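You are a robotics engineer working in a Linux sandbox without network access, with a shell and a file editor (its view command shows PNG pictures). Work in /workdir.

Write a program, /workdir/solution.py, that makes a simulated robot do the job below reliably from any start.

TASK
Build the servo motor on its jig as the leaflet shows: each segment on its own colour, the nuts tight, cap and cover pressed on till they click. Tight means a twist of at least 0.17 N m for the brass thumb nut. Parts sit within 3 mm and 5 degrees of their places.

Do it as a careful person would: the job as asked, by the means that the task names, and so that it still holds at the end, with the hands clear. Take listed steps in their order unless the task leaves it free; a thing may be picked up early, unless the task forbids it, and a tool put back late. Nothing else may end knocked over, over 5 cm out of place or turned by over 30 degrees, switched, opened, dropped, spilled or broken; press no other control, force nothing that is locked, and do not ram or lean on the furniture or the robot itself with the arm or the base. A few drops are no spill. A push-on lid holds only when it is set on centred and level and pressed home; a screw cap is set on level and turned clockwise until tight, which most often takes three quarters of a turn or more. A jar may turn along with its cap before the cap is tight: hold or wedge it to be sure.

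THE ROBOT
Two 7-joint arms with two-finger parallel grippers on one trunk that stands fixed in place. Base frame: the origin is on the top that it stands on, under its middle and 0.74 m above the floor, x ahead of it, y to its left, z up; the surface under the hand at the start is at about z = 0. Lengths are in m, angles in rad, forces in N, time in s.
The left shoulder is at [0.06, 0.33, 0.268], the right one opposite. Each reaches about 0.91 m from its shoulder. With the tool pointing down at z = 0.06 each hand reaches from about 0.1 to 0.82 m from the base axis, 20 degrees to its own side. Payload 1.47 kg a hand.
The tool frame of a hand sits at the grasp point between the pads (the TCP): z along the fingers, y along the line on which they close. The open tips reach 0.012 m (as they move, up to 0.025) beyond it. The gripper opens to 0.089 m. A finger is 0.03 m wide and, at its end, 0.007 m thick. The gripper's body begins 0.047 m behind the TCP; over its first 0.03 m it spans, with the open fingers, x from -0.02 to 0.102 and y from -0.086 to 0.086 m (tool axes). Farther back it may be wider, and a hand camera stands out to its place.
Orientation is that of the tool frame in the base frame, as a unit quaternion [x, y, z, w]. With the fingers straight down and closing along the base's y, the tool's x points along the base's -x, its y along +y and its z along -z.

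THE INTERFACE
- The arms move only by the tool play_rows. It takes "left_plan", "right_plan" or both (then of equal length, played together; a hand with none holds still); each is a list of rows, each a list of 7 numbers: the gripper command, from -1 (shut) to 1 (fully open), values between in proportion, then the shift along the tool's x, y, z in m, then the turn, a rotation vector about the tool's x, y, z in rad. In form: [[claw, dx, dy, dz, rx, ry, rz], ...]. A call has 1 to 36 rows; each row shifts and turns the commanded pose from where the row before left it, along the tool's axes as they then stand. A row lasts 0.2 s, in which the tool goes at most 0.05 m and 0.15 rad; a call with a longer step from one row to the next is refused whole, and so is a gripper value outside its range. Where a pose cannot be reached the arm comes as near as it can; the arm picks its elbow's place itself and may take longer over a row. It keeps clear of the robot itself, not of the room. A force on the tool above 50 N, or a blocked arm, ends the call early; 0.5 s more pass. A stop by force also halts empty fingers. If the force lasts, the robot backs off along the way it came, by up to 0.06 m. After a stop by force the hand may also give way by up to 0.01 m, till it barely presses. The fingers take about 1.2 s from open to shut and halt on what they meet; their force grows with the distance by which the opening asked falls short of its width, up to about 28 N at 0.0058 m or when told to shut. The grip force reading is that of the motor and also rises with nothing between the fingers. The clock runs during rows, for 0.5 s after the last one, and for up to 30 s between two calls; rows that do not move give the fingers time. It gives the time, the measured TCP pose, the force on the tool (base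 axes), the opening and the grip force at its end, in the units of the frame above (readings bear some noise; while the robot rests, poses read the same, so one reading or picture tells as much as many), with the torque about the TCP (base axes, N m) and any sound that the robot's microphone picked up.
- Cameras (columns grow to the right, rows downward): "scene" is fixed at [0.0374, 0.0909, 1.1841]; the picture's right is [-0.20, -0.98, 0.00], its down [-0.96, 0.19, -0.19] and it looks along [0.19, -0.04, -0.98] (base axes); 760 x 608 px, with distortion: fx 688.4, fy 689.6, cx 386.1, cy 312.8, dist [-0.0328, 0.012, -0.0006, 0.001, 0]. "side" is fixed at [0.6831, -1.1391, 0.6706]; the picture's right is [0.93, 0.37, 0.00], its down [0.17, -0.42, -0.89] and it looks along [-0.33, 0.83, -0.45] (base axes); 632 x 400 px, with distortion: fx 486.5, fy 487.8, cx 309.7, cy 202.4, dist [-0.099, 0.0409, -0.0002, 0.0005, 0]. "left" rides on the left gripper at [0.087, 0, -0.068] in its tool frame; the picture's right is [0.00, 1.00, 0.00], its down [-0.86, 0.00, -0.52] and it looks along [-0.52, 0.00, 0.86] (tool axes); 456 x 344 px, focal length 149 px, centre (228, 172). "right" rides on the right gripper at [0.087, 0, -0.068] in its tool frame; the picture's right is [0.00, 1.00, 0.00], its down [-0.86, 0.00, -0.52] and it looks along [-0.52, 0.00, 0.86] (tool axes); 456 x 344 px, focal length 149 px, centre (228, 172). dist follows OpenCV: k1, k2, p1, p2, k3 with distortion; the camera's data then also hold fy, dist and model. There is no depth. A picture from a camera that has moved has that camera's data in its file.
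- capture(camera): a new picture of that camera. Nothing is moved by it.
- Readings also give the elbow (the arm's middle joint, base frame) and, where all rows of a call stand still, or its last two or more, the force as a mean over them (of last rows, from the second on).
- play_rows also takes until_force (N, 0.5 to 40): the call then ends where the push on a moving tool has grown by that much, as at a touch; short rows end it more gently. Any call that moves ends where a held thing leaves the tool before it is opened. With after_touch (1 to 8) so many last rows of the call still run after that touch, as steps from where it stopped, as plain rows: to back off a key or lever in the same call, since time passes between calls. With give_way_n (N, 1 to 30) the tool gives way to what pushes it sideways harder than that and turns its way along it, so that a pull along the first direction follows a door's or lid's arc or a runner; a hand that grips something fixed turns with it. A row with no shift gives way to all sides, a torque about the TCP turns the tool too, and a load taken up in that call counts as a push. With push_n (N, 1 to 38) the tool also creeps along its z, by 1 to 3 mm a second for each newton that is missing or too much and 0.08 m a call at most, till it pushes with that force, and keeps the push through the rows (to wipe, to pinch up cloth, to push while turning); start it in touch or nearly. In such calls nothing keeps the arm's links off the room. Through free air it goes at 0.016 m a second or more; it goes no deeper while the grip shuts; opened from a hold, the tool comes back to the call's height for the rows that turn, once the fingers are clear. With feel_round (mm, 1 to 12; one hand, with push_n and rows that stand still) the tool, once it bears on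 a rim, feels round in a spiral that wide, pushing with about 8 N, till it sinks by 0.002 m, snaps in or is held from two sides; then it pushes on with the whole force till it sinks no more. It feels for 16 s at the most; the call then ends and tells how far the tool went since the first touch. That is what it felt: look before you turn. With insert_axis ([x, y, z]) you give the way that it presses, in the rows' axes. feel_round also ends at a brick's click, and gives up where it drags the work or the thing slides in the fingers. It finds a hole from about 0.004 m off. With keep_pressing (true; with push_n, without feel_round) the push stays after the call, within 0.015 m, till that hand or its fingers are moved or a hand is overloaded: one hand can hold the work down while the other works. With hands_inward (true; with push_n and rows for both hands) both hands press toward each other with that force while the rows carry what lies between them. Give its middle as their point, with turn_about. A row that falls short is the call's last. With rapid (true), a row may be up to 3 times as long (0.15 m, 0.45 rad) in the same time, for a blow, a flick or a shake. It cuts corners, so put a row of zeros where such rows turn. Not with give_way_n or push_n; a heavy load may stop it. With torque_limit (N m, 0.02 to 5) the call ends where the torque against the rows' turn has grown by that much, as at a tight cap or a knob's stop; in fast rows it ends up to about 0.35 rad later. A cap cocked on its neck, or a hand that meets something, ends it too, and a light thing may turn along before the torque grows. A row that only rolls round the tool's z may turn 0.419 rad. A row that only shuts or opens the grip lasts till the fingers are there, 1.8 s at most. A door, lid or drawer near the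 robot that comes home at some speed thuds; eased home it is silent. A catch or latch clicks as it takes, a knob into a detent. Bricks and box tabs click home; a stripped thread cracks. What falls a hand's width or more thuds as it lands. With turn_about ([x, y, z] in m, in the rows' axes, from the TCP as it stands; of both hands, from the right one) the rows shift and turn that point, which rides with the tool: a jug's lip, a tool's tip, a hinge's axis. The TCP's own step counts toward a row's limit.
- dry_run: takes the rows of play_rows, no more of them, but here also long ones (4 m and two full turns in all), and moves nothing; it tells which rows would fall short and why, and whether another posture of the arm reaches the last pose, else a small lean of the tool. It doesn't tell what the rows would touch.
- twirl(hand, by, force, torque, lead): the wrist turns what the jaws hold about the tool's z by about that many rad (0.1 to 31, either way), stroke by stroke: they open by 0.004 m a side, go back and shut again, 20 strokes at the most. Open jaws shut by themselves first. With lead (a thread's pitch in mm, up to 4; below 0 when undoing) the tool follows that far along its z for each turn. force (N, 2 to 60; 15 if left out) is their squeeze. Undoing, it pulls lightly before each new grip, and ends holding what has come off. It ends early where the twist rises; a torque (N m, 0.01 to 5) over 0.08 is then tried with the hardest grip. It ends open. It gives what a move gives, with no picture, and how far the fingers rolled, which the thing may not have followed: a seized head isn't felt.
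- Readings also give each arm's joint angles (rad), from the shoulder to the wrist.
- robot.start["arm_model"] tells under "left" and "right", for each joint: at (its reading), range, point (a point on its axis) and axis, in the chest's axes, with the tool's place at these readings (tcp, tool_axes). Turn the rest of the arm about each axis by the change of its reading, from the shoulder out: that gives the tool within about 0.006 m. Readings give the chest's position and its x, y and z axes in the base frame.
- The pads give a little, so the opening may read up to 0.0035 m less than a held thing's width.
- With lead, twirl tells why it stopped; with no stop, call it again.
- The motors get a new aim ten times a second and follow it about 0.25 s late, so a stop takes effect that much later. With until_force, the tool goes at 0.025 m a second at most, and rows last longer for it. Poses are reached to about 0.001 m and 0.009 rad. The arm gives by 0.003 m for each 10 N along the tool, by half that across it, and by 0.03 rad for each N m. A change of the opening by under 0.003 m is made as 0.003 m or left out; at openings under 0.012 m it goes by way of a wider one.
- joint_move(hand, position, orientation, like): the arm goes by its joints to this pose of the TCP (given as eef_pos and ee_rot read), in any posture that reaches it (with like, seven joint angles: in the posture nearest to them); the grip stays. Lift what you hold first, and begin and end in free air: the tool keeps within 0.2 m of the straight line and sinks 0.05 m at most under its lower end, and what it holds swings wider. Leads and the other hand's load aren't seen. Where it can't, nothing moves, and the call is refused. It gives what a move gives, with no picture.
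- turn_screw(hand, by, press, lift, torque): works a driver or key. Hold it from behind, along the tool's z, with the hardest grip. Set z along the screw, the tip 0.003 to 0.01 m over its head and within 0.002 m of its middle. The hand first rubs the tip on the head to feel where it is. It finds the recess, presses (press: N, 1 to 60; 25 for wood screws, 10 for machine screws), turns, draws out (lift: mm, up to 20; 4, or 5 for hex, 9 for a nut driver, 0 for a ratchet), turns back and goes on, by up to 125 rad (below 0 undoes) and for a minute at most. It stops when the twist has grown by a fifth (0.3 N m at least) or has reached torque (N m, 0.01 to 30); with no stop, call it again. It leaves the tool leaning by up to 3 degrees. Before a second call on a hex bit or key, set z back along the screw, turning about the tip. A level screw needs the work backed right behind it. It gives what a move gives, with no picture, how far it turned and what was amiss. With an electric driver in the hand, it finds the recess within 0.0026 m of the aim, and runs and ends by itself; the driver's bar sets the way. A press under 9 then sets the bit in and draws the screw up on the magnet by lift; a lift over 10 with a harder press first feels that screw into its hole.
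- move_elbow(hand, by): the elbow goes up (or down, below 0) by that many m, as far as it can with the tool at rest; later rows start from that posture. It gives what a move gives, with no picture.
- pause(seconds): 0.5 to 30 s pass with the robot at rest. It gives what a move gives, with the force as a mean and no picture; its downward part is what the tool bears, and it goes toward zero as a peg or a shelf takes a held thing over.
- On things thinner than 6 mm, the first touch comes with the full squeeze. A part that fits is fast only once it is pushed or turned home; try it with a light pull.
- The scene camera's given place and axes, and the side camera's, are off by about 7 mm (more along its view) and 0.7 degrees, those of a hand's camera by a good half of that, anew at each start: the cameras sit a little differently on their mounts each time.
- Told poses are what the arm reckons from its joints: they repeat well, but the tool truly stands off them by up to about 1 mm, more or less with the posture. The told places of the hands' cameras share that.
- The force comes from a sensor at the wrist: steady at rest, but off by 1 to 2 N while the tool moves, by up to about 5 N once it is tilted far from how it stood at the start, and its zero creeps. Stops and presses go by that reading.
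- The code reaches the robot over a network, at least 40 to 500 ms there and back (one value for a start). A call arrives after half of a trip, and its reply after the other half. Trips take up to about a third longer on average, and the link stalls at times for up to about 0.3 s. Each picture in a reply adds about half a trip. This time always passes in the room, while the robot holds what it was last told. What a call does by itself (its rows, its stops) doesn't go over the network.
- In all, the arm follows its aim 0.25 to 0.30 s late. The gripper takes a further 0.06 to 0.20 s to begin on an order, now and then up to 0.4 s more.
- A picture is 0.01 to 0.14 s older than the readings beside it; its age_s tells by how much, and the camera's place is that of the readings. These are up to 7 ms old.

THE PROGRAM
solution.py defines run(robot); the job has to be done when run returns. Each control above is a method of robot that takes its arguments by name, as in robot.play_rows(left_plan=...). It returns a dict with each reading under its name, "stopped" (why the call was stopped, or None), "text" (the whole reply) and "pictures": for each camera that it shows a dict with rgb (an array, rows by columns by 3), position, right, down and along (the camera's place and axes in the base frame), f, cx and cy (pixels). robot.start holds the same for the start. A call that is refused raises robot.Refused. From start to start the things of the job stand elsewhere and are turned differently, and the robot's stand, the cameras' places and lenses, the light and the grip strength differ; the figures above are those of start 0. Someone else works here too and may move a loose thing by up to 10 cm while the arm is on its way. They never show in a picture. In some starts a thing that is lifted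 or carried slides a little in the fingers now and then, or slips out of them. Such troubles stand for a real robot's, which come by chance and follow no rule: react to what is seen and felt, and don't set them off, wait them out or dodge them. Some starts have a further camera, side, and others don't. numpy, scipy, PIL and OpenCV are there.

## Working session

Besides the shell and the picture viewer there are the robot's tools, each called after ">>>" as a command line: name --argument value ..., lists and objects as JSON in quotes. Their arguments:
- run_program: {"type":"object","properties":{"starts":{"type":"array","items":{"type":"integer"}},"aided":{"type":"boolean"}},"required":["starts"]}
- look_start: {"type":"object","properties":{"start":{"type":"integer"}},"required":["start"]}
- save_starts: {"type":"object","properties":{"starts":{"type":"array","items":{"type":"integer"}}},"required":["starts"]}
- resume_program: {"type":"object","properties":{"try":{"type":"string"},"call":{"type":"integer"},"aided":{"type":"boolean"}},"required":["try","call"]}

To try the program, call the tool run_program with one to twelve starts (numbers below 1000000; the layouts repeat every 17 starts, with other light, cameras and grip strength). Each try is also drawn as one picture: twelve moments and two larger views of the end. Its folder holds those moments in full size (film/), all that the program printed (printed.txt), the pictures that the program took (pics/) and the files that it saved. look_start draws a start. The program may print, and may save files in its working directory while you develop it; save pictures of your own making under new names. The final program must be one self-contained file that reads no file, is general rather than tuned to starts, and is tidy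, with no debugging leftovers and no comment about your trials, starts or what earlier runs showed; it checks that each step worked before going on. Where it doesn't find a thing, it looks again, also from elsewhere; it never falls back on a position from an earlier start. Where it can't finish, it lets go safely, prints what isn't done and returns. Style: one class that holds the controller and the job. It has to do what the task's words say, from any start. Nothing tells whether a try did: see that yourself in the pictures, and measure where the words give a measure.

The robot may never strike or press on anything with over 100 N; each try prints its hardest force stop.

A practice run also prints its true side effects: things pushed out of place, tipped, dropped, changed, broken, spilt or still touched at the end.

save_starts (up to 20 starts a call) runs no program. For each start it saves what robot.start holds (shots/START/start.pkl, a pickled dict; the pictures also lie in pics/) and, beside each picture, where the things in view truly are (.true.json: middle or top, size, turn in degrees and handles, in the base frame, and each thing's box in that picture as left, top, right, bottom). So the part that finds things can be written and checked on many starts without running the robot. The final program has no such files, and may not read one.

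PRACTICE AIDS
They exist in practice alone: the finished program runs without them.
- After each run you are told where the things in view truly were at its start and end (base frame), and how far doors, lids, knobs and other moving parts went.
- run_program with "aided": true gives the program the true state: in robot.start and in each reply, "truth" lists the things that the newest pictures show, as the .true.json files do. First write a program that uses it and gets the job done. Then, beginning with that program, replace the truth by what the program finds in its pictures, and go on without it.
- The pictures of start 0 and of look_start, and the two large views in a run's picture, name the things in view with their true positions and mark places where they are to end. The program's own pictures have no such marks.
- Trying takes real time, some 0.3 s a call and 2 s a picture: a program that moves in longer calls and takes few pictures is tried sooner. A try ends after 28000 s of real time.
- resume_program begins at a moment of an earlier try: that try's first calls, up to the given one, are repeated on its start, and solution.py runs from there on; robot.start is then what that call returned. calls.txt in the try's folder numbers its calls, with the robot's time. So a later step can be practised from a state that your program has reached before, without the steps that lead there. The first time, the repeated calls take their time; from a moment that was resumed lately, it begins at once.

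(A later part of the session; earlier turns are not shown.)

```bash
cd /workdir && cat src/c_hand.py
```

```text
# ---------------------------------------------------------------- the hand and its grips

SIDES = {'left': 1, 'right': -1}
WIDE = 88.8 * MM
FINGER = (7, 8, 14, 20, 29, 46), (0, 10, 13, 30, 45, 60)
CAMERA = np.array([87, 0, -68]) * MM
WRIST_LENGTH, WRIST_OFFSET = 0.2468, 0.076
UPPER_ARM, FOREARM = (0.0525, 0.293), (0.0775, 0.3425)
UP = np.array([0, 0, 1.0])
MOST_ROWS = 36
POSTS = 3
CARRY_GAP = 11 * MM
TOUCHED, LOOSENED = 'as was asked', 'left the tool'
ANY_YAW = np.arange(24) * 15 * DEG
SURVEY = ((0.3, 1.3), (0.5, 1.05), (0.3, 0.45), (0.55, 0.4), (0.55, -0.2), (0.3, -0.35), (0.55, -0.75), (0.28, -1.15))


def others(parts, part):
    return [other for other in parts if other is not part]


def turn(vector):
    return cv2.Rodrigues(np.asarray(vector, float))[0]


def turn_between(first, second):
    """The rotation vector, in the first frame's axes, that takes it to the second."""
    return Rotation.from_matrix(first.T @ second).as_rotvec()


def pointing_down(yaw, tilt=0):
    """Tool axes with the camera looking towards `yaw`; a tilt leans the hand's body away from the camera."""
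    return turn(UP * yaw) @ np.diag([-1.0, 1, -1]) @ turn([0, tilt, 0])


def yaw_of(axes):
    return np.arctan2(-axes[0, 1], axes[1, 1])


def tip_depth(width):
    """How far the fingertips reach beyond the TCP at this opening."""
    return np.sqrt(0.055 ** 2 - (0.035465 - (WIDE - width) / 2) ** 2) - 0.030


def patch(x0, x1, half_y, z0, z1):
    """Points on a strip of the hand's underside (mm, tool axes) that slopes from z0 at x0 to z1 at x1."""
    along = np.linspace((x0, z0), (x1, z1), int(abs(x1 - x0) / 7) + 2)
    return np.array([(x, y, z) for x, z in along for y in np.linspace(-half_y, half_y, int(half_y / 3.5) + 2)]) * MM


BODY = np.vstack([patch(-22, 22, 50, -47, -47), patch(-32, -32, 50, -90, -90), patch(32, 32, 50, -90, -90),
                  patch(73, 102, 15, -52, -52), patch(30, 73, 6, -105, -66), patch(-56, -30, 16, -79, -79),
                  circle(56, -150, 24)[:, :3], circle(110, -195, 24)[:, :3]])


def hand_points(width):
    """Points on the underside of the fingers and of the palm, camera, plug and wrist, in tool axes."""
    fingers = [(x * MM, side * (width / 2 + out * MM), tip_depth(width) - MM * np.interp(out, *FINGER))
               for out in np.arange(0, 47, 3.5) for x in range(-15, 16, 5) for side in (-1, 1) if out < 25 or abs(x) <= 10]
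    return np.vstack([fingers, BODY])


def grip(width, tips, yaw=0, tilt=0, at=(0, 0), shift=0, cost=0):
    """A way to hold a part (mm): where the TCP is and how the tool stands, in the part's own frame."""
    axes = pointing_down(yaw, tilt)
    middle = np.r_[at + shift * heading(yaw), max(tips, 1.5 + 15 * abs(np.sin(tilt)))] * MM
    return Record(width=width * MM, axes=axes, position=middle - axes[:, 2] * tip_depth(width * MM),
                  cost=cost + 5 * abs(tilt) + 0.15 * abs(shift), then=None)


def grips_across(width, tips, yaws=(0,), tilts=(0, -0.2, 0.2, -0.35), shifts=(0, 5, -5, 10, -10), at=(0, 0)):
    return [grip(width, tips, yaw, tilt, at, shift) for yaw in yaws for tilt in tilts for shift in shifts if not (tilt and shift)]


def segment_grips(before, after, rod_side):
    """Grips on a segment that keep the inner finger off the neighbours that already stand beside its pocket."""
    yaws = (np.pi / 2, -np.pi / 2)
    if not (before and after):
        return [grip(18, 31, yaw, tilt, (0, 4.5 * (before - after))) for yaw in yaws for tilt in (0,)]
    lean = 26 * DEG
    return [grip(14, 44.2 + 15 * np.sin(lean), yaw, -rod_side * np.sign(yaw) * lean, (-2, rod_side * (15 * np.cos(lean) - 5.5)), cost=-2)
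            for yaw in yaws]


def bench_grips(part):
    """All the ways to hold a part that is only being moved about the bench."""
    kind, tilts, both_ways = part.kind, (0, -0.2, 0.2, -0.35, 0.35, -0.5), np.array([-90, 90]) * DEG
    if part.model is not SHAPES[kind]:
        half, radius, _, top = part.model.blocks[0, 2:] / MM
        across = grips_across(2 * radius, max(top / 2 - 8, 2), (0, np.pi), tilts, (0, 5, -5)) * (kind != 'housing')
        return across + grips_across(2 * half, max(top - 18, 2), both_ways, tilts, (0,)) * (kind != 'rotor')
    if kind.endswith('segment'):
        return grips_across(18, 31, both_ways, tilts, (0, 5, -5)) + grips_across(14, 44.5, both_ways, (0,), (0, 5, -5), (-2, 0))
    if kind == 'cover':
        return grips_across(40, 4, (0, np.pi), tilts) + grips_across(34, 4, both_ways, tilts)
    if kind == 'housing':
        return grips_across(7, 50, (0,), tilts, (0,), (0, 43.3)) + grips_across(7, 50, (0,), tilts, (0,), (0, -43.3))
    if kind == 'shield':
        return grips_across(38.7, 17, ANY_YAW[:8], tilts[:4], (0,))
    return grips_across(12, 78, (0,), tilts, (0,)) if kind == 'rotor' else grips_across(2 * part.model.radius / MM, 3, (0,), tilts)


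def tipping_grips(part):
    """Slanting grips by which a part is tipped a quarter turn, x axis upward: off its side onto its foot, or off its head onto its side.

    Each also tells the shape that the part has then, and what the grip has become.
    """
    standing, lying = SHAPES[part.kind], SHAPES[part.kind].lying
    shapes = [(lying, lying.middle), (standing, 29 * MM if part.kind == 'rotor' else standing.top / 2)]
    (_, middle), (model, middle_after) = shapes if part.model is lying else shapes[::-1]
    if part.kind == 'housing':
        holds = [grip(8.5, 36, 0, 55 * DEG, (20, side * 43.3)) for side in (-1, 1)]
    elif part.kind == 'rotor':
        holds = [grip(42, 15, 0, 49 * DEG, (-1, 0))]
    else:
        holds = [grip(2 * lying.blocks[0, 3] / MM, middle / MM - 6, yaw, tilt * DEG, (-10 if part.kind.endswith('segment') else -7, 0))
                 for yaw, tilt in ((0, 55), (np.pi, -35))[:1 + (part.model is lying)]]
    tip = turn([0, -np.pi / 2, 0])
    for hold in holds:
        position, axes = tip @ (hold.position - UP * middle) + UP * middle_after, tip @ hold.axes
        lowest = (position + hand_points(hold.width) @ axes.T)[:, 2].min()
        hold.model, hold.then = model, Record(width=hold.width, axes=axes, position=position + UP * max(0, 1.5 * MM - lowest))
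    return holds


def turns_of(model):
    """The turns after which a shape is the same."""
    return np.arange(0, 2 * np.pi - 0.01, model.period) if model.period else ANY_YAW


def hold_pose(hold, pose, foot=0):
    """The tool's position and axes for a grip on a part at this pose (x, y, yaw) with its foot at this height."""
    about = turn(UP * pose[2])
    return np.r_[pose[:2], foot] + about @ hold.position, about @ hold.axes


def blocks_at(model, pose, foot=0):
    """A thing's blocks where it stands, as rows of x, y, half sizes, corner radius, top and yaw."""
    blocks = model.blocks
    return np.c_[pose[:2] + blocks[:, :2] @ turn(UP * pose[2])[:2, :2].T, blocks[:, 2:5], blocks[:, 5] + foot, np.full(len(blocks), pose[2])]


def gaps_beside(blocks, points):
    """The level distance from each point to each block."""
    (x, y, half_x, half_y, radius, _, yaw), points = blocks.T.astype('f4'), points.astype('f4')
    dx, dy = points[..., :1] - x, points[..., 1:2] - y
    along, across = abs(dx * np.cos(yaw) + dy * np.sin(yaw)) - half_x, abs(dy * np.cos(yaw) - dx * np.sin(yaw)) - half_y
    return np.hypot(np.maximum(along, 0), np.maximum(across, 0)) + np.minimum(np.maximum(along, across), 0) - radius


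def tops_near(blocks, places, reach):
    """For each place the height of the tallest block within this level distance."""
    tops = np.zeros(places.shape[:-1])
    for block in blocks:
        tops = np.maximum(tops, (gaps_beside(block[None], places)[..., 0] < reach) * block[5])
    return tops


def cheapest_path(costs, start, goal):
    """The cells from start to goal through a grid of costs over x, y and yaw, the last of which goes round."""
    index, links = np.arange(costs.size).reshape(costs.shape), []
    for move in itertools.product((0, 1), (-1, 0, 1), (-1, 0, 1)):
        if move > (0, 0, 0):
            inner = np.s_[move[0]:, max(move[1], 0):costs.shape[1] + min(move[1], 0)]
            ends = index[inner].ravel(), np.roll(index, move, (0, 1, 2))[inner].ravel()
            links.append((norm(move) * (costs.flat[ends[0]] + costs.flat[ends[1]]), *ends))
    weights, *ends = np.hstack(links)
    graph = csr_matrix((weights, np.array(ends, int)), (costs.size, costs.size))
    onward = dijkstra(graph, directed=False, indices=index[tuple(goal)], return_predecessors=True)[1]
    path = [index[tuple(start)]]
    while onward[path[-1]] >= 0:
        path.append(onward[path[-1]])
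    return np.transpose(np.unravel_index(path, costs.shape))


def step(kind, grips, touches, foot, entry, at=(0, 0), yaws=ANY_YAW, release=None, clicks=False, probes=None):
    """One part's way onto the jig (mm, jig frame).

    Its foot may first meet the jig at `entry` and ends at `foot`; where the hand cannot take it that far, it is let go
    at `release`. `touches` are the ways to set the fingertips on its top once it is there. A large part that is caught
    is tried at its `probes` (shifts and turns); a small one feels its way in.
    """
    return Record(kind=kind, grips=grips, touches=touches, foot=foot * MM, entry=entry * MM, at=np.array(at) * MM, yaws=yaws,
                  release=(release or foot) * MM, clicks=clicks, probes=probes)


def near_rods(*degrees):
    return (RODS[:, None] + np.array(degrees) * DEG).ravel()


NEAR = np.c_[circle(1.1, 0, 6)[[0, 3, 1, 4, 2, 5], 1::-1], np.zeros(6)]
PROBES = np.vstack([NEAR, np.c_[circle(2.1, 0, 10)[[0, 5, 1, 6, 9, 4, 2, 7, 8, 3], 1::-1], np.zeros(10)]])
TURNING_PROBES = np.vstack([[(0, 0, DEG), (0, 0, -DEG)], NEAR, NEAR + (0, 0, DEG), NEAR - (0, 0, DEG), PROBES[6:]])
FIRST_BEARING = step('bearing', grips_across(32, 5, shifts=(0, 4, -4)), [grip(0, 10)], 28, 34, yaws=near_rods(165, 180, 195), release=30)
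UP_TO_NUTS = [
    step('ring', grips_across(80, 2, shifts=(0,)), [grip(52, 10)], 75, 79, yaws=near_rods(0, 60), probes=PROBES),
    step('rotor', grips_across(12, 78, shifts=(0,)), [grip(0, 139)], 29, 85, probes=PROBES),
    step('housing', grips_across(7, 51, (0, np.pi), (0,), (0,), (0, 43.3)), [grip(0, 68, yaw, at=(0, 43.3)) for yaw in (np.pi / 2, -np.pi / 2)],
         28, 85, yaws=near_rods(-50, -30, -10), release=63, probes=PROBES),
    step('bearing', grips_across(32, 2), [grip(19, 10)], 92, 168, release=98),
    step('shield', grips_across(38.7, 17, ANY_YAW[:8], shifts=(0,)), grips_across(28, 27, ANY_YAW[:8], (0,), (0,)), 92, 168,
         yaws=RODS, probes=TURNING_PROBES),
    *(step('nut', grips_across(24, 5.5, shifts=(0, 4, -4)), [grip(0, 14)], 106.5, 117, 54 * heading(rod),
           rod + np.array([0, 20, -20, 180, 200, 160]) * DEG, release=111.5) for rod in RODS),
]
AFTER_NUTS = [
    step('seal', grips_across(26, 4), [grip(16, 10)], 114, 168, release=120.5),
    step('spacer', grips_across(18, 3), [grip(12, 10)], 126, 168),
    step('pulley', grips_across(34.8, 8), [grip(19, 22)], 136, 168),
    step('cover', [grip(40, 5, tilt=-0.2), grip(40, 5, shift=-10)], [grip(0, 14, shift=-11)], 33.6, 40, (-67.3, 0), (0,), clicks=True),
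    step('cap', grips_across(15.6, 5), [grip(0, 14)], 160, 168, clicks=True),
]
```

```bash
cd /workdir && cat src/d_robot.py
```

```text
class ServoBuilder:
    """Finds the jig and the parts, and builds the motor step by step."""

    def __init__(self, robot):
        self.robot = robot
        self.now = robot.start
        chest = np.array(robot.start['chest position'])
        self.arms = {}
        for hand in SIDES:
            model = {name: np.array(value, float) for name, value in robot.start['arm_model'][hand].items()}
            self.arms[hand] = Record(at=model['at'], limits=model['range'], points=model['point'] + chest, axes=model['axis'],
                                     tcp=model['tcp'] + chest, tool=model['tool_axes'].T, shoulder=model['point'][1] + chest)
        self.aims = {hand: self.pose(hand) for hand in SIDES}
        self.opening = {hand: WIDE for hand in SIDES}
        self.mounts = {hand: np.zeros(6) for hand in SIDES}
        self.jig = {}
        self.colours = []
        self.loose = []
        self.built = []
        self.tight = False
        self.clicked = False
        self.misses = []
        self.mishaps = []
        self.target = None
        self.held = None
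        self.active = None
        self.room = None

    # ------------------------------------------------------------ readings and plain moves

    def pose(self, hand):
        return np.array(self.now[hand + '_eef_pos']), Rotation.from_quat(self.now[hand + '_ee_rot']).as_matrix()

    def height(self, hand):
        return self.now[hand + '_eef_pos'][2]

    def width(self, hand):
        return self.now[hand + '_grip_width']

    def note(self, hand, reply, aim=None):
        """Takes in the reply to a move towards an aim; gives why it stopped, and raises if the part in the hand is gone."""
        self.now, stopped = reply, reply['stopped'] or ''
        self.clicked |= 'snap' in reply['text'] or 'click' in reply['text']
        if aim is None or stopped and TOUCHED not in stopped:
            aim = self.pose(hand)
        elif stopped:
            start, way = self.aims[hand][0], aim[0] - self.aims[hand][0]
            aim = start + way * ((self.pose(hand)[0] - start) @ way) / (way @ way + 1e-12), aim[1]
        self.aims[hand] = aim
        if LOOSENED in stopped:
            self.now = self.robot.pause(seconds=1.5)
        if self.held and self.width(hand) < max(self.opening[hand] + 0.4 * MM, self.held.grip.width - 5 * MM):
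            held, self.held = self.held, None
            position, axes = self.pose(hand)
            held.part.pose = np.r_[(position - axes @ held.grip.axes.T @ held.grip.position)[:2], 0]
            held.part.lost, held.part.fallen, held.part.foot = True, True, position[2] - held.grip.position[2]
            self.loose.append(held.part)
            raise RuntimeError(f'the {held.part.kind} slipped out of the fingers')
        return stopped

    def follow(self, hand, poses, **options):
        """Takes the tool through poses, one to a row; each row makes up for the rounding of the last."""
        claw, (position, axes), rows = float(np.clip(2 * self.opening[hand] / WIDE - 1, -1, 1)), self.aims[hand], []
        for point, frame in poses:
            row = np.round(np.r_[(point - position) @ axes, turn_between(axes, frame)], 4)
            rows.append([claw, *row.tolist()])
            position, axes = position + axes @ row[:3], axes @ turn(row[3:])
        reply = self.robot.play_rows(**{hand + '_plan': rows}, **options)
        return self.note(hand, reply, None if 'push_n' in options or 'out of reach' in reply['text'] else (position, axes))

    def glide(self, hand, position, axes=None, pace=30 * MM, **options):
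        """A straight move at so much a row; gives why it stopped, if it did."""
        goal = self.aims[hand][1] if axes is None else axes
        for _ in range(8):
            here, stand = self.aims[hand]
            roll = turn_between(stand, goal)
            length = max(norm(position - here) / pace, norm(roll) / 0.12)
            shares = eased(length) if pace > 10 * MM else np.linspace(0, 1, int(length) + 2)[1:]
            poses = [(here + share * (position - here), stand @ turn(share * roll)) for share in shares[:MOST_ROWS]]
            stopped = self.follow(hand, poses, **options)
            if LOOSENED not in stopped and (stopped or len(shares) <= MOST_ROWS):
                break
        return stopped

    def set_opening(self, hand, width):
        self.opening[hand] = min(width, WIDE)
        self.glide(hand, *self.aims[hand])
        return self.width(hand)

    def move(self, hand, position, axes=None):
        """A straight move through free air; tells whether the arm reached its end."""
        stopped = self.glide(hand, position, axes)
        if stopped:
            raise RuntimeError(f'the {hand} arm was stopped: {stopped}')
        return norm(self.pose(hand)[0] - position) < 4 * MM

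    def lower(self, hand, z, force=4, pace=2 * MM):
        """Straight down to this height; tells whether it met something on the way."""
        here = self.aims[hand][0]
        return z < here[2] - 0.2 * MM and bool(self.glide(hand, np.r_[here[:2], z], pace=pace, until_force=force))

    # ------------------------------------------------------------ the arms' reach

    def forward(self, hand, joints):
        """The tool's position and axes at these joint angles, and how they change with each."""
        arm, about, shift, axes, points = self.arms[hand], np.eye(3), np.zeros(3), [], []
        for axis, point, change in zip(arm.axes, arm.points, joints - arm.at):
            axes.append(about @ axis)
            points.append(about @ point + shift)
            about = about @ turn(axis * change)
            shift = points[-1] - about @ point
        position = about @ arm.tcp + shift
        return position, about @ arm.tool, np.vstack([np.cross(axes, position - points).T, np.transpose(axes)])

    def solve(self, hand, position, axes, joints):
        """Joint angles for a pose, near the given ones."""
        for _ in range(25):
            here, stand, slopes = self.forward(hand, joints)
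            error = np.r_[position - here, stand @ turn_between(stand, axes)]
            if norm(error) < 2e-4:
                break
            change = slopes.T @ np.linalg.solve(slopes @ slopes.T + 1e-4 * np.eye(6), error)
            joints = np.clip(joints + change / max(1, norm(change) / 0.4), *self.arms[hand].limits.T)
        return joints

    def wrist(self, hand, position, axes):
        """The wrist's bearing, level distance and height as seen from the shoulder, for one position or an array of them."""
        x, y, z = np.moveaxis(position - WRIST_LENGTH * axes[:, 2] - self.arms[hand].shoulder, -1, 0)
        return np.arctan2(y, x), np.hypot(x, y), z

    def upright_posture(self, hand, position, axes):
        """Joint angles with the elbow straight above the line from the shoulder to the wrist."""
        bearing, out, up = self.wrist(hand, position, axes)
        upper, fore, span = norm(UPPER_ARM), norm(FOREARM), np.hypot(out - WRIST_OFFSET, up)
        lift = np.arccos(np.clip((upper ** 2 + span ** 2 - fore ** 2) / (2 * upper * span), -1, 1))
        bend = np.arccos(np.clip((upper ** 2 + fore ** 2 - span ** 2) / (2 * upper * fore), -1, 1))
        shoulder = np.arctan2(out - WRIST_OFFSET, up) - lift - np.arctan2(*UPPER_ARM)
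        elbow = np.pi - bend + np.arctan2(*UPPER_ARM) + np.arctan2(*FOREARM)
        roll = -wrap(yaw_of(axes) - bearing - np.pi)
        guess = np.array([-SIDES[hand] * bearing, shoulder, 0, elbow, 0, np.pi - shoulder - elbow, -SIDES[hand] * roll])
        return self.solve(hand, position, axes, np.clip(guess, *self.arms[hand].limits.T))

    def reaches(self, hand, position, axes):
        """Whether the upright posture takes the tool to a pose with the elbow up and all joints clear of their limits."""
        joints = self.upright_posture(hand, position, axes)
        return (norm(self.forward(hand, joints)[0] - position) < MM and abs(joints[2]) < 1 and joints[5] > 0.4
                and abs(joints[:, None] - self.arms[hand].limits).min() > 0.1)

    def strain(self, hand, position, axes, lift=50 * MM):
        """How awkward a pose is for the arm, with room to lift from it; infinite where it is out of reach."""
        bearing, out, up = self.wrist(hand, position, axes)
        far, near = np.hypot(out - WRIST_OFFSET, up + lift), np.hypot(out, up)
        roll = abs(wrap(yaw_of(axes) - bearing - np.pi))
        own = self.arms[hand].shoulder[:2]

        def distance(shoulder, point=np.zeros(3)):
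            return np.linalg.norm((position + axes @ point)[..., :2] - shoulder, axis=-1)

        inner = np.minimum(distance(own), distance(own, CAMERA) - 0.03)
        across = np.min([distance(own * (1, -1), point) + slack for point, slack in ((0 * UP, 0), (-WRIST_LENGTH * UP, 0), (CAMERA, 0.045))], 0)
        beyond = (far > 0.64) | (near < 0.19) | (roll > 2.85) | (inner < 0.095) | (abs(bearing) > 2.3) | (across < 0.2)
        limits = ramp(far, 0.56, 0.64), ramp(near, 0.25, 0.19), ramp(across, 0.27, 0.2), ramp(inner, 0.115, 0.085)
        return np.where(beyond, np.inf, 3 * np.sum(np.square(limits), 0) + 0.1 * roll + 1.5 * ramp(roll, 2.4, 2.85))[()]

    def within_reach(self, hand, position, axes, z):
        """The point at this height over a position, moved in or out as far as the upright posture needs."""
        point = np.r_[position[:2], z]
        bearing, out, up = self.wrist(hand, point, axes)
        nearest, farthest = (WRIST_OFFSET + np.sqrt(max(span ** 2 - up ** 2, 0.09 ** 2)) for span in (0.15, 0.638))
        return point + heading3(bearing) * (np.clip(out, nearest, farthest) - out)

    # ------------------------------------------------------------ room to move

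    def obstacles(self, without=None, motor=True, loose=True):
        """The blocks of the robot's mast, bases and feet, the jig, the loose things and what is built so far."""
        blocks = [[(0, 0, 0, 0, 0.04, 1, 0)], [(*arm.shoulder[:2], 0, 0, 0.05, 0.15, 0) for arm in self.arms.values()],
                  [(0, 0, 0, 0, 0.055, 0.03, 0)], [(*arm.shoulder[:2], 0, 0, 0.068, 0.02, 0) for arm in self.arms.values()]]
        blocks += [blocks_at(JIG, pose) for pose in list(self.jig.values())[:motor]]
        blocks += [blocks_at(part.model, part.pose, part.foot) for part in self.loose * loose + self.built * motor
                   if part is not without and not part.lost]
        return np.vstack(blocks)

    def gap(self, points, blocks):
        """The least distance from the points to the blocks, and that to the fixed things of the room."""
        blocks = blocks[gaps_beside(blocks, points.mean(0)) < 0.25]
        to_blocks = np.maximum(gaps_beside(blocks, points), points[:, 2:] - blocks[:, 5]).min(initial=1)
        return to_blocks, np.maximum(self.room[tuple(cell_of(points).T)], points[:, 2:] - LEVELS).min()

    def body(self, hand):
        """Points of the hand as it is now, and of what it holds, in tool axes."""
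        points = hand_points(self.width(hand))
        if self.held:
            hold, outline = self.held.grip, self.held.part.model.outline[:, :3]
            foot = np.vstack([outline * (share, share, 0) for share in (1, 0.7, 0.35)]) - UP * self.held.sag
            points = np.vstack([points, (foot - hold.position) @ hold.axes])
        return points

    def awkwardness(self, hand, position, axes, width, blocks):
        """The cost of a tool pose by its reach and the room round it; infinite where it cannot be taken."""
        cost = self.strain(hand, position, axes)
        if cost == np.inf:
            return cost
        to_blocks, to_room = self.gap(position + hand_points(width) @ axes.T, blocks)
        if to_blocks < -6 * MM:
            return np.inf
        cost += 2 * sum(hand == side and norm(position - point) < 15 * MM and norm(turn_between(axes, frame)) < 0.2 for side, point, frame in self.mishaps)
        return cost + 2.5 * ramp(to_blocks, 10 * MM, 0) ** 2 + 60 * ramp(to_blocks, 1.5 * MM, -6 * MM) + 12 * ramp(to_room, 25 * MM, 0) ** 2

    def hover(self, hand, position, axes, margin=18 * MM):
        """The lowest point straight above a position at which the hand is clear of everything."""
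        points, blocks = position + self.body(hand) @ axes.T, self.obstacles()[POSTS:]
        for lift in np.arange(0, 0.2, 8 * MM):
            if min(self.gap(points + UP * lift, blocks)[0], points[:, 2].min() + lift) > margin:
                break
        return position + UP * lift

    def rise(self, hand, z=None):
        """Straight up, gently at first: to this height or into free air, as far as the arm reaches there."""
        here, axes = self.aims[hand]
        z = self.hover(hand, here, axes)[2] if z is None else z
        if z > here[2] + MM:
            self.glide(hand, np.r_[here[:2], min(z, here[2] + 7 * MM)], pace=3.5 * MM)
        if z > here[2] + 8 * MM:
            self.glide(hand, np.r_[here[:2], z], pace=20 * MM)

    def travel(self, hand, position, axes):
        """From free air to free air, as low as the things on the way allow; ends as near as the arm's reach allows."""
        if self.active not in (None, hand):
            self.park(self.active)
        self.active = hand
        (here, stand), points, blocks = self.pose(hand), self.body(hand), self.obstacles()

        def least_gap(poses):
            return min(min(self.gap(point + points @ frame.T, blocks)) for point, frame, *_ in poses)

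        needed, routes = min(30 * MM, least_gap([(here, stand), (position, axes)]) - 3 * MM), []
        for z in np.arange(max(here[2], position[2]), 0.47, 25 * MM):
            first, last = self.within_reach(hand, here, stand, z), self.within_reach(hand, position, axes, z)
            begin = self.solve(hand, first, stand, np.array(self.now[hand + '_joint angles']))
            end = self.upright_posture(hand, last, axes)
            poses = [self.forward(hand, joints) for joints in np.linspace(begin, end, 8 + int(10 * norm(end - begin)))]
            poses += [(point, stand) for point in np.linspace(here, first, 5)] + [(point, axes) for point in np.linspace(last, position, 5)]
            routes.append((least_gap(poses), -z, first, last, begin, end))
            if routes[-1][0] >= needed:
                break
        _, _, first, last, begin, end = max(routes, key=lambda route: route[:2])
        if norm(first - here) > 4 * MM:
            self.move(hand, first)
        for joints in np.linspace(begin, end, int(abs(end[0] - begin[0]) / 1.2) + 2)[1:-1]:
            self.swing(hand, *self.forward(hand, joints)[:2], joints)
        self.swing(hand, last, axes, end)
        if norm(last - position) > 0.5 * MM:
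            self.move(hand, position, axes)

    def swing(self, hand, position, axes, joints):
        reply = self.robot.joint_move(hand=hand, position=position.tolist(), like=joints.tolist(),
                                      orientation=Rotation.from_matrix(axes).as_quat().tolist())
        stopped = self.note(hand, reply, (position, axes))
        if stopped and LOOSENED not in stopped:
            raise RuntimeError(f'the {hand} arm was stopped: {stopped}')

    def route(self, hand, position, axes):
        """Poses, a row apart, that take the held part to above a pose: low over the mat, round the other things, up beside the jig."""
        (here, stand), blocks, points = self.aims[hand], self.obstacles(), self.body(hand) @ axes.T
        posts, things = (tops_near(some, GRID[::2, ::2], 13 * MM) for some in (blocks[:POSTS], blocks[POSTS:]))
        everything = np.max([posts, things, ((self.room[::2, ::2] < 25 * MM) * LEVELS).max(2)], 0)
        to_climb = np.maximum(things, ((self.room[::2, ::2] < 4 * MM) * np.minimum(LEVELS, 0.12)).max(2))

        def clear_height(places, angle, ground=everything):
            turned = points @ turn(UP * angle).T
            cells = cell_of(places[..., None, :2] + turned[:, :2]) // 2
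            return (ground[cells[..., 0], cells[..., 1]] - turned[:, 2]).max(-1) + CARRY_GAP

        def on_jig(places):
            return gaps_beside(blocks_at(JIG, self.jig[hand])[:1], places)[..., 0] < 30 * MM

        ends = np.array([np.r_[here[:2], wrap(yaw_of(stand) - yaw_of(axes))], np.r_[position[:2], 0]])
        first, last = cell_of(np.array([ends.min(0) - 0.16, ends.max(0) + 0.16])) // 4 * 4
        places = GRID[first[0]:last[0] + 1:4, first[1]:last[1] + 1:4]
        crowding = ramp(gaps_beside(blocks, places).min(2), 80 * MM, 20 * MM)
        heights = np.dstack([np.maximum(clear_height(places, angle), on_jig(places) * max(here[2], position[2])) for angle in ANY_YAW])
        strains = np.dstack([self.strain(hand, np.dstack([places, heights[..., k]]), turn(UP * angle) @ axes, 0) for k, angle in enumerate(ANY_YAW)])
        costs = 1 + crowding[..., None] + (heights - heights.min()) / (12 * MM) + np.minimum(strains, 500)
        steps = np.array([4 * CELL, 4 * CELL, ANY_YAW[1]])
        nodes = np.round((ends - np.r_[places[0, 0], 0]) / steps).astype(int) % costs.shape
        path = cheapest_path(costs, *nodes) * steps + np.r_[places[0, 0], 0]
        path = np.vstack([ends[0], path, ends[1]])
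        path[::-1, 2] = np.unwrap(path[::-1, 2])
        for _ in range(4):
            path[1:-1] = (path[:-2] + 2 * path[1:-1] + path[2:]) / 4
        z = maximum_filter(np.array([clear_height(place, place[2], to_climb) for place in path]), 5, mode='nearest')
        z[-1] = max(z[-1], position[2])
        z = np.maximum(z, on_jig(path) * z[on_jig(path)].max(initial=0))
        path = np.vstack([np.r_[ends[0, :2], path[0, 2], here[2]], np.c_[path, z]])
        changes = np.diff(path, axis=0) / (22 * MM, 22 * MM, 0.13, 25 * MM)
        changes[changes[:, 3] < 0, 3] *= 2
        rows = np.r_[0, np.linalg.norm(changes, axis=1).cumsum()]
        marks = rows[-1] * eased(rows[-1])
        path = np.transpose([np.interp(marks, rows, column) for column in path.T])
        return [(np.array([x, y, z]), turn(UP * angle) @ axes) for x, y, angle, z in path]

    def carry(self, position, axes):
        """Takes the held part to the free air above a pose."""
        hand = self.held.hand
        self.rise(hand)
        for _ in range(4):
            poses = self.route(hand, position, axes)
            for begin in range(0, len(poses), MOST_ROWS):
                stopped = self.follow(hand, poses[begin:begin + MOST_ROWS])
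                if stopped and LOOSENED not in stopped:
                    raise RuntimeError(f'the {hand} arm was stopped: {stopped}')
                if norm(self.aims[hand][0] - poses[begin:begin + MOST_ROWS][-1][0]) > 3 * MM:
                    break
            if norm(self.aims[hand][0][:2] - position[:2]) < 10 * MM:
                self.move(hand, np.r_[position[:2], self.aims[hand][0][2]], axes)
                return
        raise RuntimeError(f'the {hand} arm cannot carry the {self.held.part.kind} there')

    def polar_pose(self, hand, radius, bearing, z):
        """A pose by its distance and outward bearing from the shoulder, with the camera looking back."""
        bearing *= SIDES[hand]
        return np.r_[self.arms[hand].shoulder[:2] + radius * heading(bearing), z], pointing_down(bearing + np.pi)

    def park(self, hand):
        self.active = None
        self.travel(hand, *self.polar_pose(hand, 0.47, 1.1, 0.36))
        self.active = None
```

```bash
cd /workdir && cat src/e_look.py
```

```text
    # ------------------------------------------------------------ looking

    def look(self, hand):
        return make_view(self.robot.capture(camera=hand)['pictures'][hand], self.mounts[hand])

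    def map_room(self, heights):
        """Keeps, for each height level, how far each cell is from anything fixed that reaches it."""
        heights = cv2.morphologyEx(cv2.morphologyEx(heights, cv2.MORPH_OPEN, np.ones((3, 3))), cv2.MORPH_CLOSE, np.ones((7, 7)))
        self.room = np.dstack([CELL * cv2.distanceTransform((heights < level - 15 * MM).astype('u1'), cv2.DIST_L2, 3) for level in LEVELS])

    def survey(self):
        """Pictures of the whole bench from above everything that stands on it."""
        views = []
        for hand in SIDES:
            for radius, bearing in SURVEY:
                self.travel(hand, *self.polar_pose(hand, radius, bearing, 0.34))
                views.append(self.look(hand))
        return views

    def views_round(self, hand, xy, stations, back=35 * MM):
        """Pictures of a place with the camera so far back from it; a station is a turn away from the easiest yaw, and a height."""
        views, bearing = [], self.wrist(hand, np.r_[xy, 0], pointing_down(0))[0]
        for away, z in stations:
            axes = pointing_down(bearing + np.pi + away)
            position = self.within_reach(hand, np.r_[xy, z] + axes[:, 0] * (back - CAMERA[0]), axes, z)
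            while position[2] < 0.34 and min(self.gap(position + self.body(hand) @ axes.T, self.obstacles())) < 20 * MM:
                position = self.within_reach(hand, position, axes, position[2] + 20 * MM)
            if self.strain(hand, position, axes, -10 * MM) < np.inf:
                self.travel(hand, position, axes)
                views.append(self.look(hand))
        return views

    def calibrate(self, hand, guess):
        """Finds the camera's mount and the jig's pose, as this arm reckons it, from close pictures of the jig."""
        views = self.views_round(hand, guess[:2], ((0, 0.27), (-0.7, 0.18), (-2.1, 0.18), (0.7, 0.18), (2.1, 0.18)))
        numbers, agreement = fit_edges(views, JIG_RIMS, guess, [5 * MM, 5 * MM, 2 * DEG] + [4 * MM] * 3 + [0.007] * 3,
                                       (8, 6, 4, 3, 2, 2), JIG_TABS)
        if agreement < 0.45 or norm(numbers[3:6]) > 25 * MM:
            raise RuntimeError(f'the {hand} camera did not make out the jig')
        self.jig[hand], self.mounts[hand][:] = numbers[:3], numbers[3:9]
        return views

    def read_colours(self, views):
        """The colour of each pocket: the two of each colour that suit the pictures best."""
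        spots = np.vstack([circle(3, 28, 6, (31, 0)), circle(2.5, 12, 4, (55, 0))])
        spots = placed(around(spots, POCKETS), next(iter(self.jig.values()))).reshape(len(POCKETS), -1, 5)
        votes = {colour: sum(sample(likeness(view.raw, colour), project(view, spots)).mean(1) for view in views) for colour in COLOURS}
        return max(set(itertools.permutations(COLOURS * 2)), key=lambda order: sum(votes[colour][k] for k, colour in enumerate(order)))

    def off_fixtures(self):
        """The cells in which a loose part can stand."""
        fixed = np.vstack([blocks_at(JIG, next(iter(self.jig.values())))[:1], self.obstacles()[:2 * POSTS]])
        return tops_near(fixed, GRID, 3 * MM) == 0

    def get_bearings(self):
        """Finds the jig, its colours, the parts and the fixed things round them."""
        self.map_room(np.zeros(CELLS, 'f4'))
        for hand in SIDES:
            self.move(hand, np.r_[self.pose(hand)[0][:2], 0.36])
        self.park('right')
        views = self.survey()
        found = sightings(views, JIG, np.ones(CELLS, bool), most=4)
        if not found or found[0][0] < 0.07:
            raise RuntimeError('the jig is not to be seen')
        self.map_room(carve(views))
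        close = [view for hand in ('right', 'left') for view in self.calibrate(hand, found[0][1])]
        self.colours = self.read_colours(close)
        self.take_stock(views + close, np.ones(CELLS, bool), 0.1)
        heights = carve(views + close)
        heights[tops_near(self.obstacles()[2 * POSTS:], GRID, 20 * MM) > 0] = 0
        self.map_room(heights)

    def ledges(self):
        """The surfaces of the jig and the motor on which a part could come to rest: their cells by their heights."""
        blocks = self.obstacles(motor=True, loose=False)[2 * POSTS:]
        tops = tops_near(blocks[blocks[:, 3] + blocks[:, 4] > 15 * MM], GRID, 6 * MM)
        return {float(top): tops == top for top in np.unique(tops)[1:]}

    def take_stock(self, views, region, least):
        """Brings the list of loose parts up to date within a region of the bench; lost ones may also lie on their side or on the jig."""
        open_to_doubt = [part for part in self.loose if part.lost or region[tuple(cell_of(part.pose))] and not part.fallen]
        settled = [part for part in self.loose + self.built if not any(part is other for other in open_to_doubt)]
        wanted = {kind: model.count - sum(part.kind == kind for part in settled) for kind, model in SHAPES.items()}
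        lost, spotted, bench = {part.kind for part in self.loose if part.lost}, [], region & self.off_fixtures()
        for kind in filter(wanted.get, wanted):
            for foot, cells in [(0, bench)] + list(self.ledges().items() if kind in lost else ()):
                spotted += spot(views, kind, cells & region, foot, kind in lost)
        for thing in spotted:
            thing.score /= 2 ** sum(thing.kind == kind and norm(thing.pose[:2] - place) < 12 * MM for kind, place in self.misses)
            thing.score *= not any(overlap(thing, part) for part in settled if part.kind == thing.kind or not part.job)
        for thing in recognise([thing for thing in spotted if thing.score > least], wanted):
            known = [part for part in open_to_doubt if part.kind == thing.kind]
            if known:
                old = min(known, key=lambda part: norm(part.pose[:2] - thing.pose[:2]))
                open_to_doubt, self.loose = others(open_to_doubt, old), others(self.loose, old)
                thing.fallen = old.lost or thing.model is not SHAPES[thing.kind]
            self.loose.append(thing)

    def candidates(self, kind):
        """The loose parts of a kind. Lost parts are looked for round their last place, and everywhere if none of this kind is left."""
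        def known():
            return [part for part in self.loose if part.kind == kind and not part.lost]

        def views_near(xy):
            hand = min(SIDES, key=lambda hand: abs(norm(xy - self.arms[hand].shoulder[:2]) - 0.4))
            return self.views_round(hand, xy, ((0, 0.3), (-0.8, 0.2), (-2.2, 0.2), (0.8, 0.2), (2.2, 0.2)))

        for place in [part.pose[:2] for part in self.loose if part.lost and part.kind == kind]:
            self.take_stock(views_near(place), np.linalg.norm(GRID - place, axis=2) < 0.25, 0.25)
        if not known():
            self.take_stock(self.survey() + views_near(self.jig['left'][:2]), np.ones(CELLS, bool), 0.07)
        if not known():
            raise RuntimeError(f'the {kind} is not to be seen')
        return known()

    def station_over(self, hand, part, yaw):
        """A pose with the camera close above a part, or as nearly as the arm can, and the tool near this yaw."""
        top, blocks, wishes, stations = part.foot + part.model.top, self.obstacles(), [], []
        for away, share, tilt in itertools.product((0, 0.8, -0.8, 1.6, -1.6, 2.4, -2.4), (1, 0.5, 0, -0.5), (0, -0.25, 0.25, -0.45)):
            axes = pointing_down(yaw + away, tilt)
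            position = np.r_[part.pose[:2] - share * (axes @ CAMERA)[:2], top + 55 * MM]
            wishes.append((0.3 * abs(away) + 3 * (1 - share) + 4 * abs(tilt) + self.strain(hand, position, axes, 20 * MM) / 2, position, axes))
        for cost, position, axes in sorted(wishes, key=lambda wish: wish[0]):
            if stations and cost > min(station[0] for station in stations) - 15 * 55 * MM:
                break
            position = self.hover(hand, position, axes)
            to_room = self.gap(position + self.body(hand) @ axes.T, blocks)[1]
            stations.append((cost + 15 * (position[2] - top) + 10 * ramp(to_room, 25 * MM, 0) + self.strain(hand, position, axes, 0) / 2, position, axes))
        return min(stations, key=lambda station: station[0])[1:]

    def inspect(self, hand, part, yaw):
        """Looks at a part closely and gives it its exact pose and, after a fall, which way up it is."""
        self.travel(hand, *self.station_over(hand, part, yaw))
        views, fits = seen_from([self.look(hand)], part.foot), []
        for model in attitudes(part.kind, True):
            pose, score = settle(views, model, part.pose[:2], cluttered=True)
            belief = 1 if part.fallen or model is part.model else 0.45
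            for flip in (0, np.pi) if model.period > np.pi and part.kind != 'rotor' else (0,):
                spread = 3 * MM, 3 * MM, 10 * DEG * bool(model.period)
                numbers, agreement = fit_edges(views, model.rims, pose + (0, 0, flip), spread, (4, 3, 2, 1.5), swell=0.5)
                fits.append((belief * score * (agreement + 0.02 * np.cos(numbers[2] - part.pose[2])), score, agreement, model, numbers[:3]))
        _, score, agreement, model, pose = max(fits, key=lambda fit: fit[0])
        if score > 0.2 and agreement > 0.25:
            part.model, part.pose, part.seen_by, part.fallen = model, pose, hand, part.fallen or model is not part.model
            part.inverted = part.fallen and shows_underside(views[0], part)
        elif part.job:
            part.seen_by = hand
        else:
            self.lose(part, f'the {part.kind} is no longer where it was seen')

    def lose(self, part, trouble):
        part.lost, part.job = True, None
        self.misses.append((part.kind, part.pose[:2]))
        raise RuntimeError(trouble)
```

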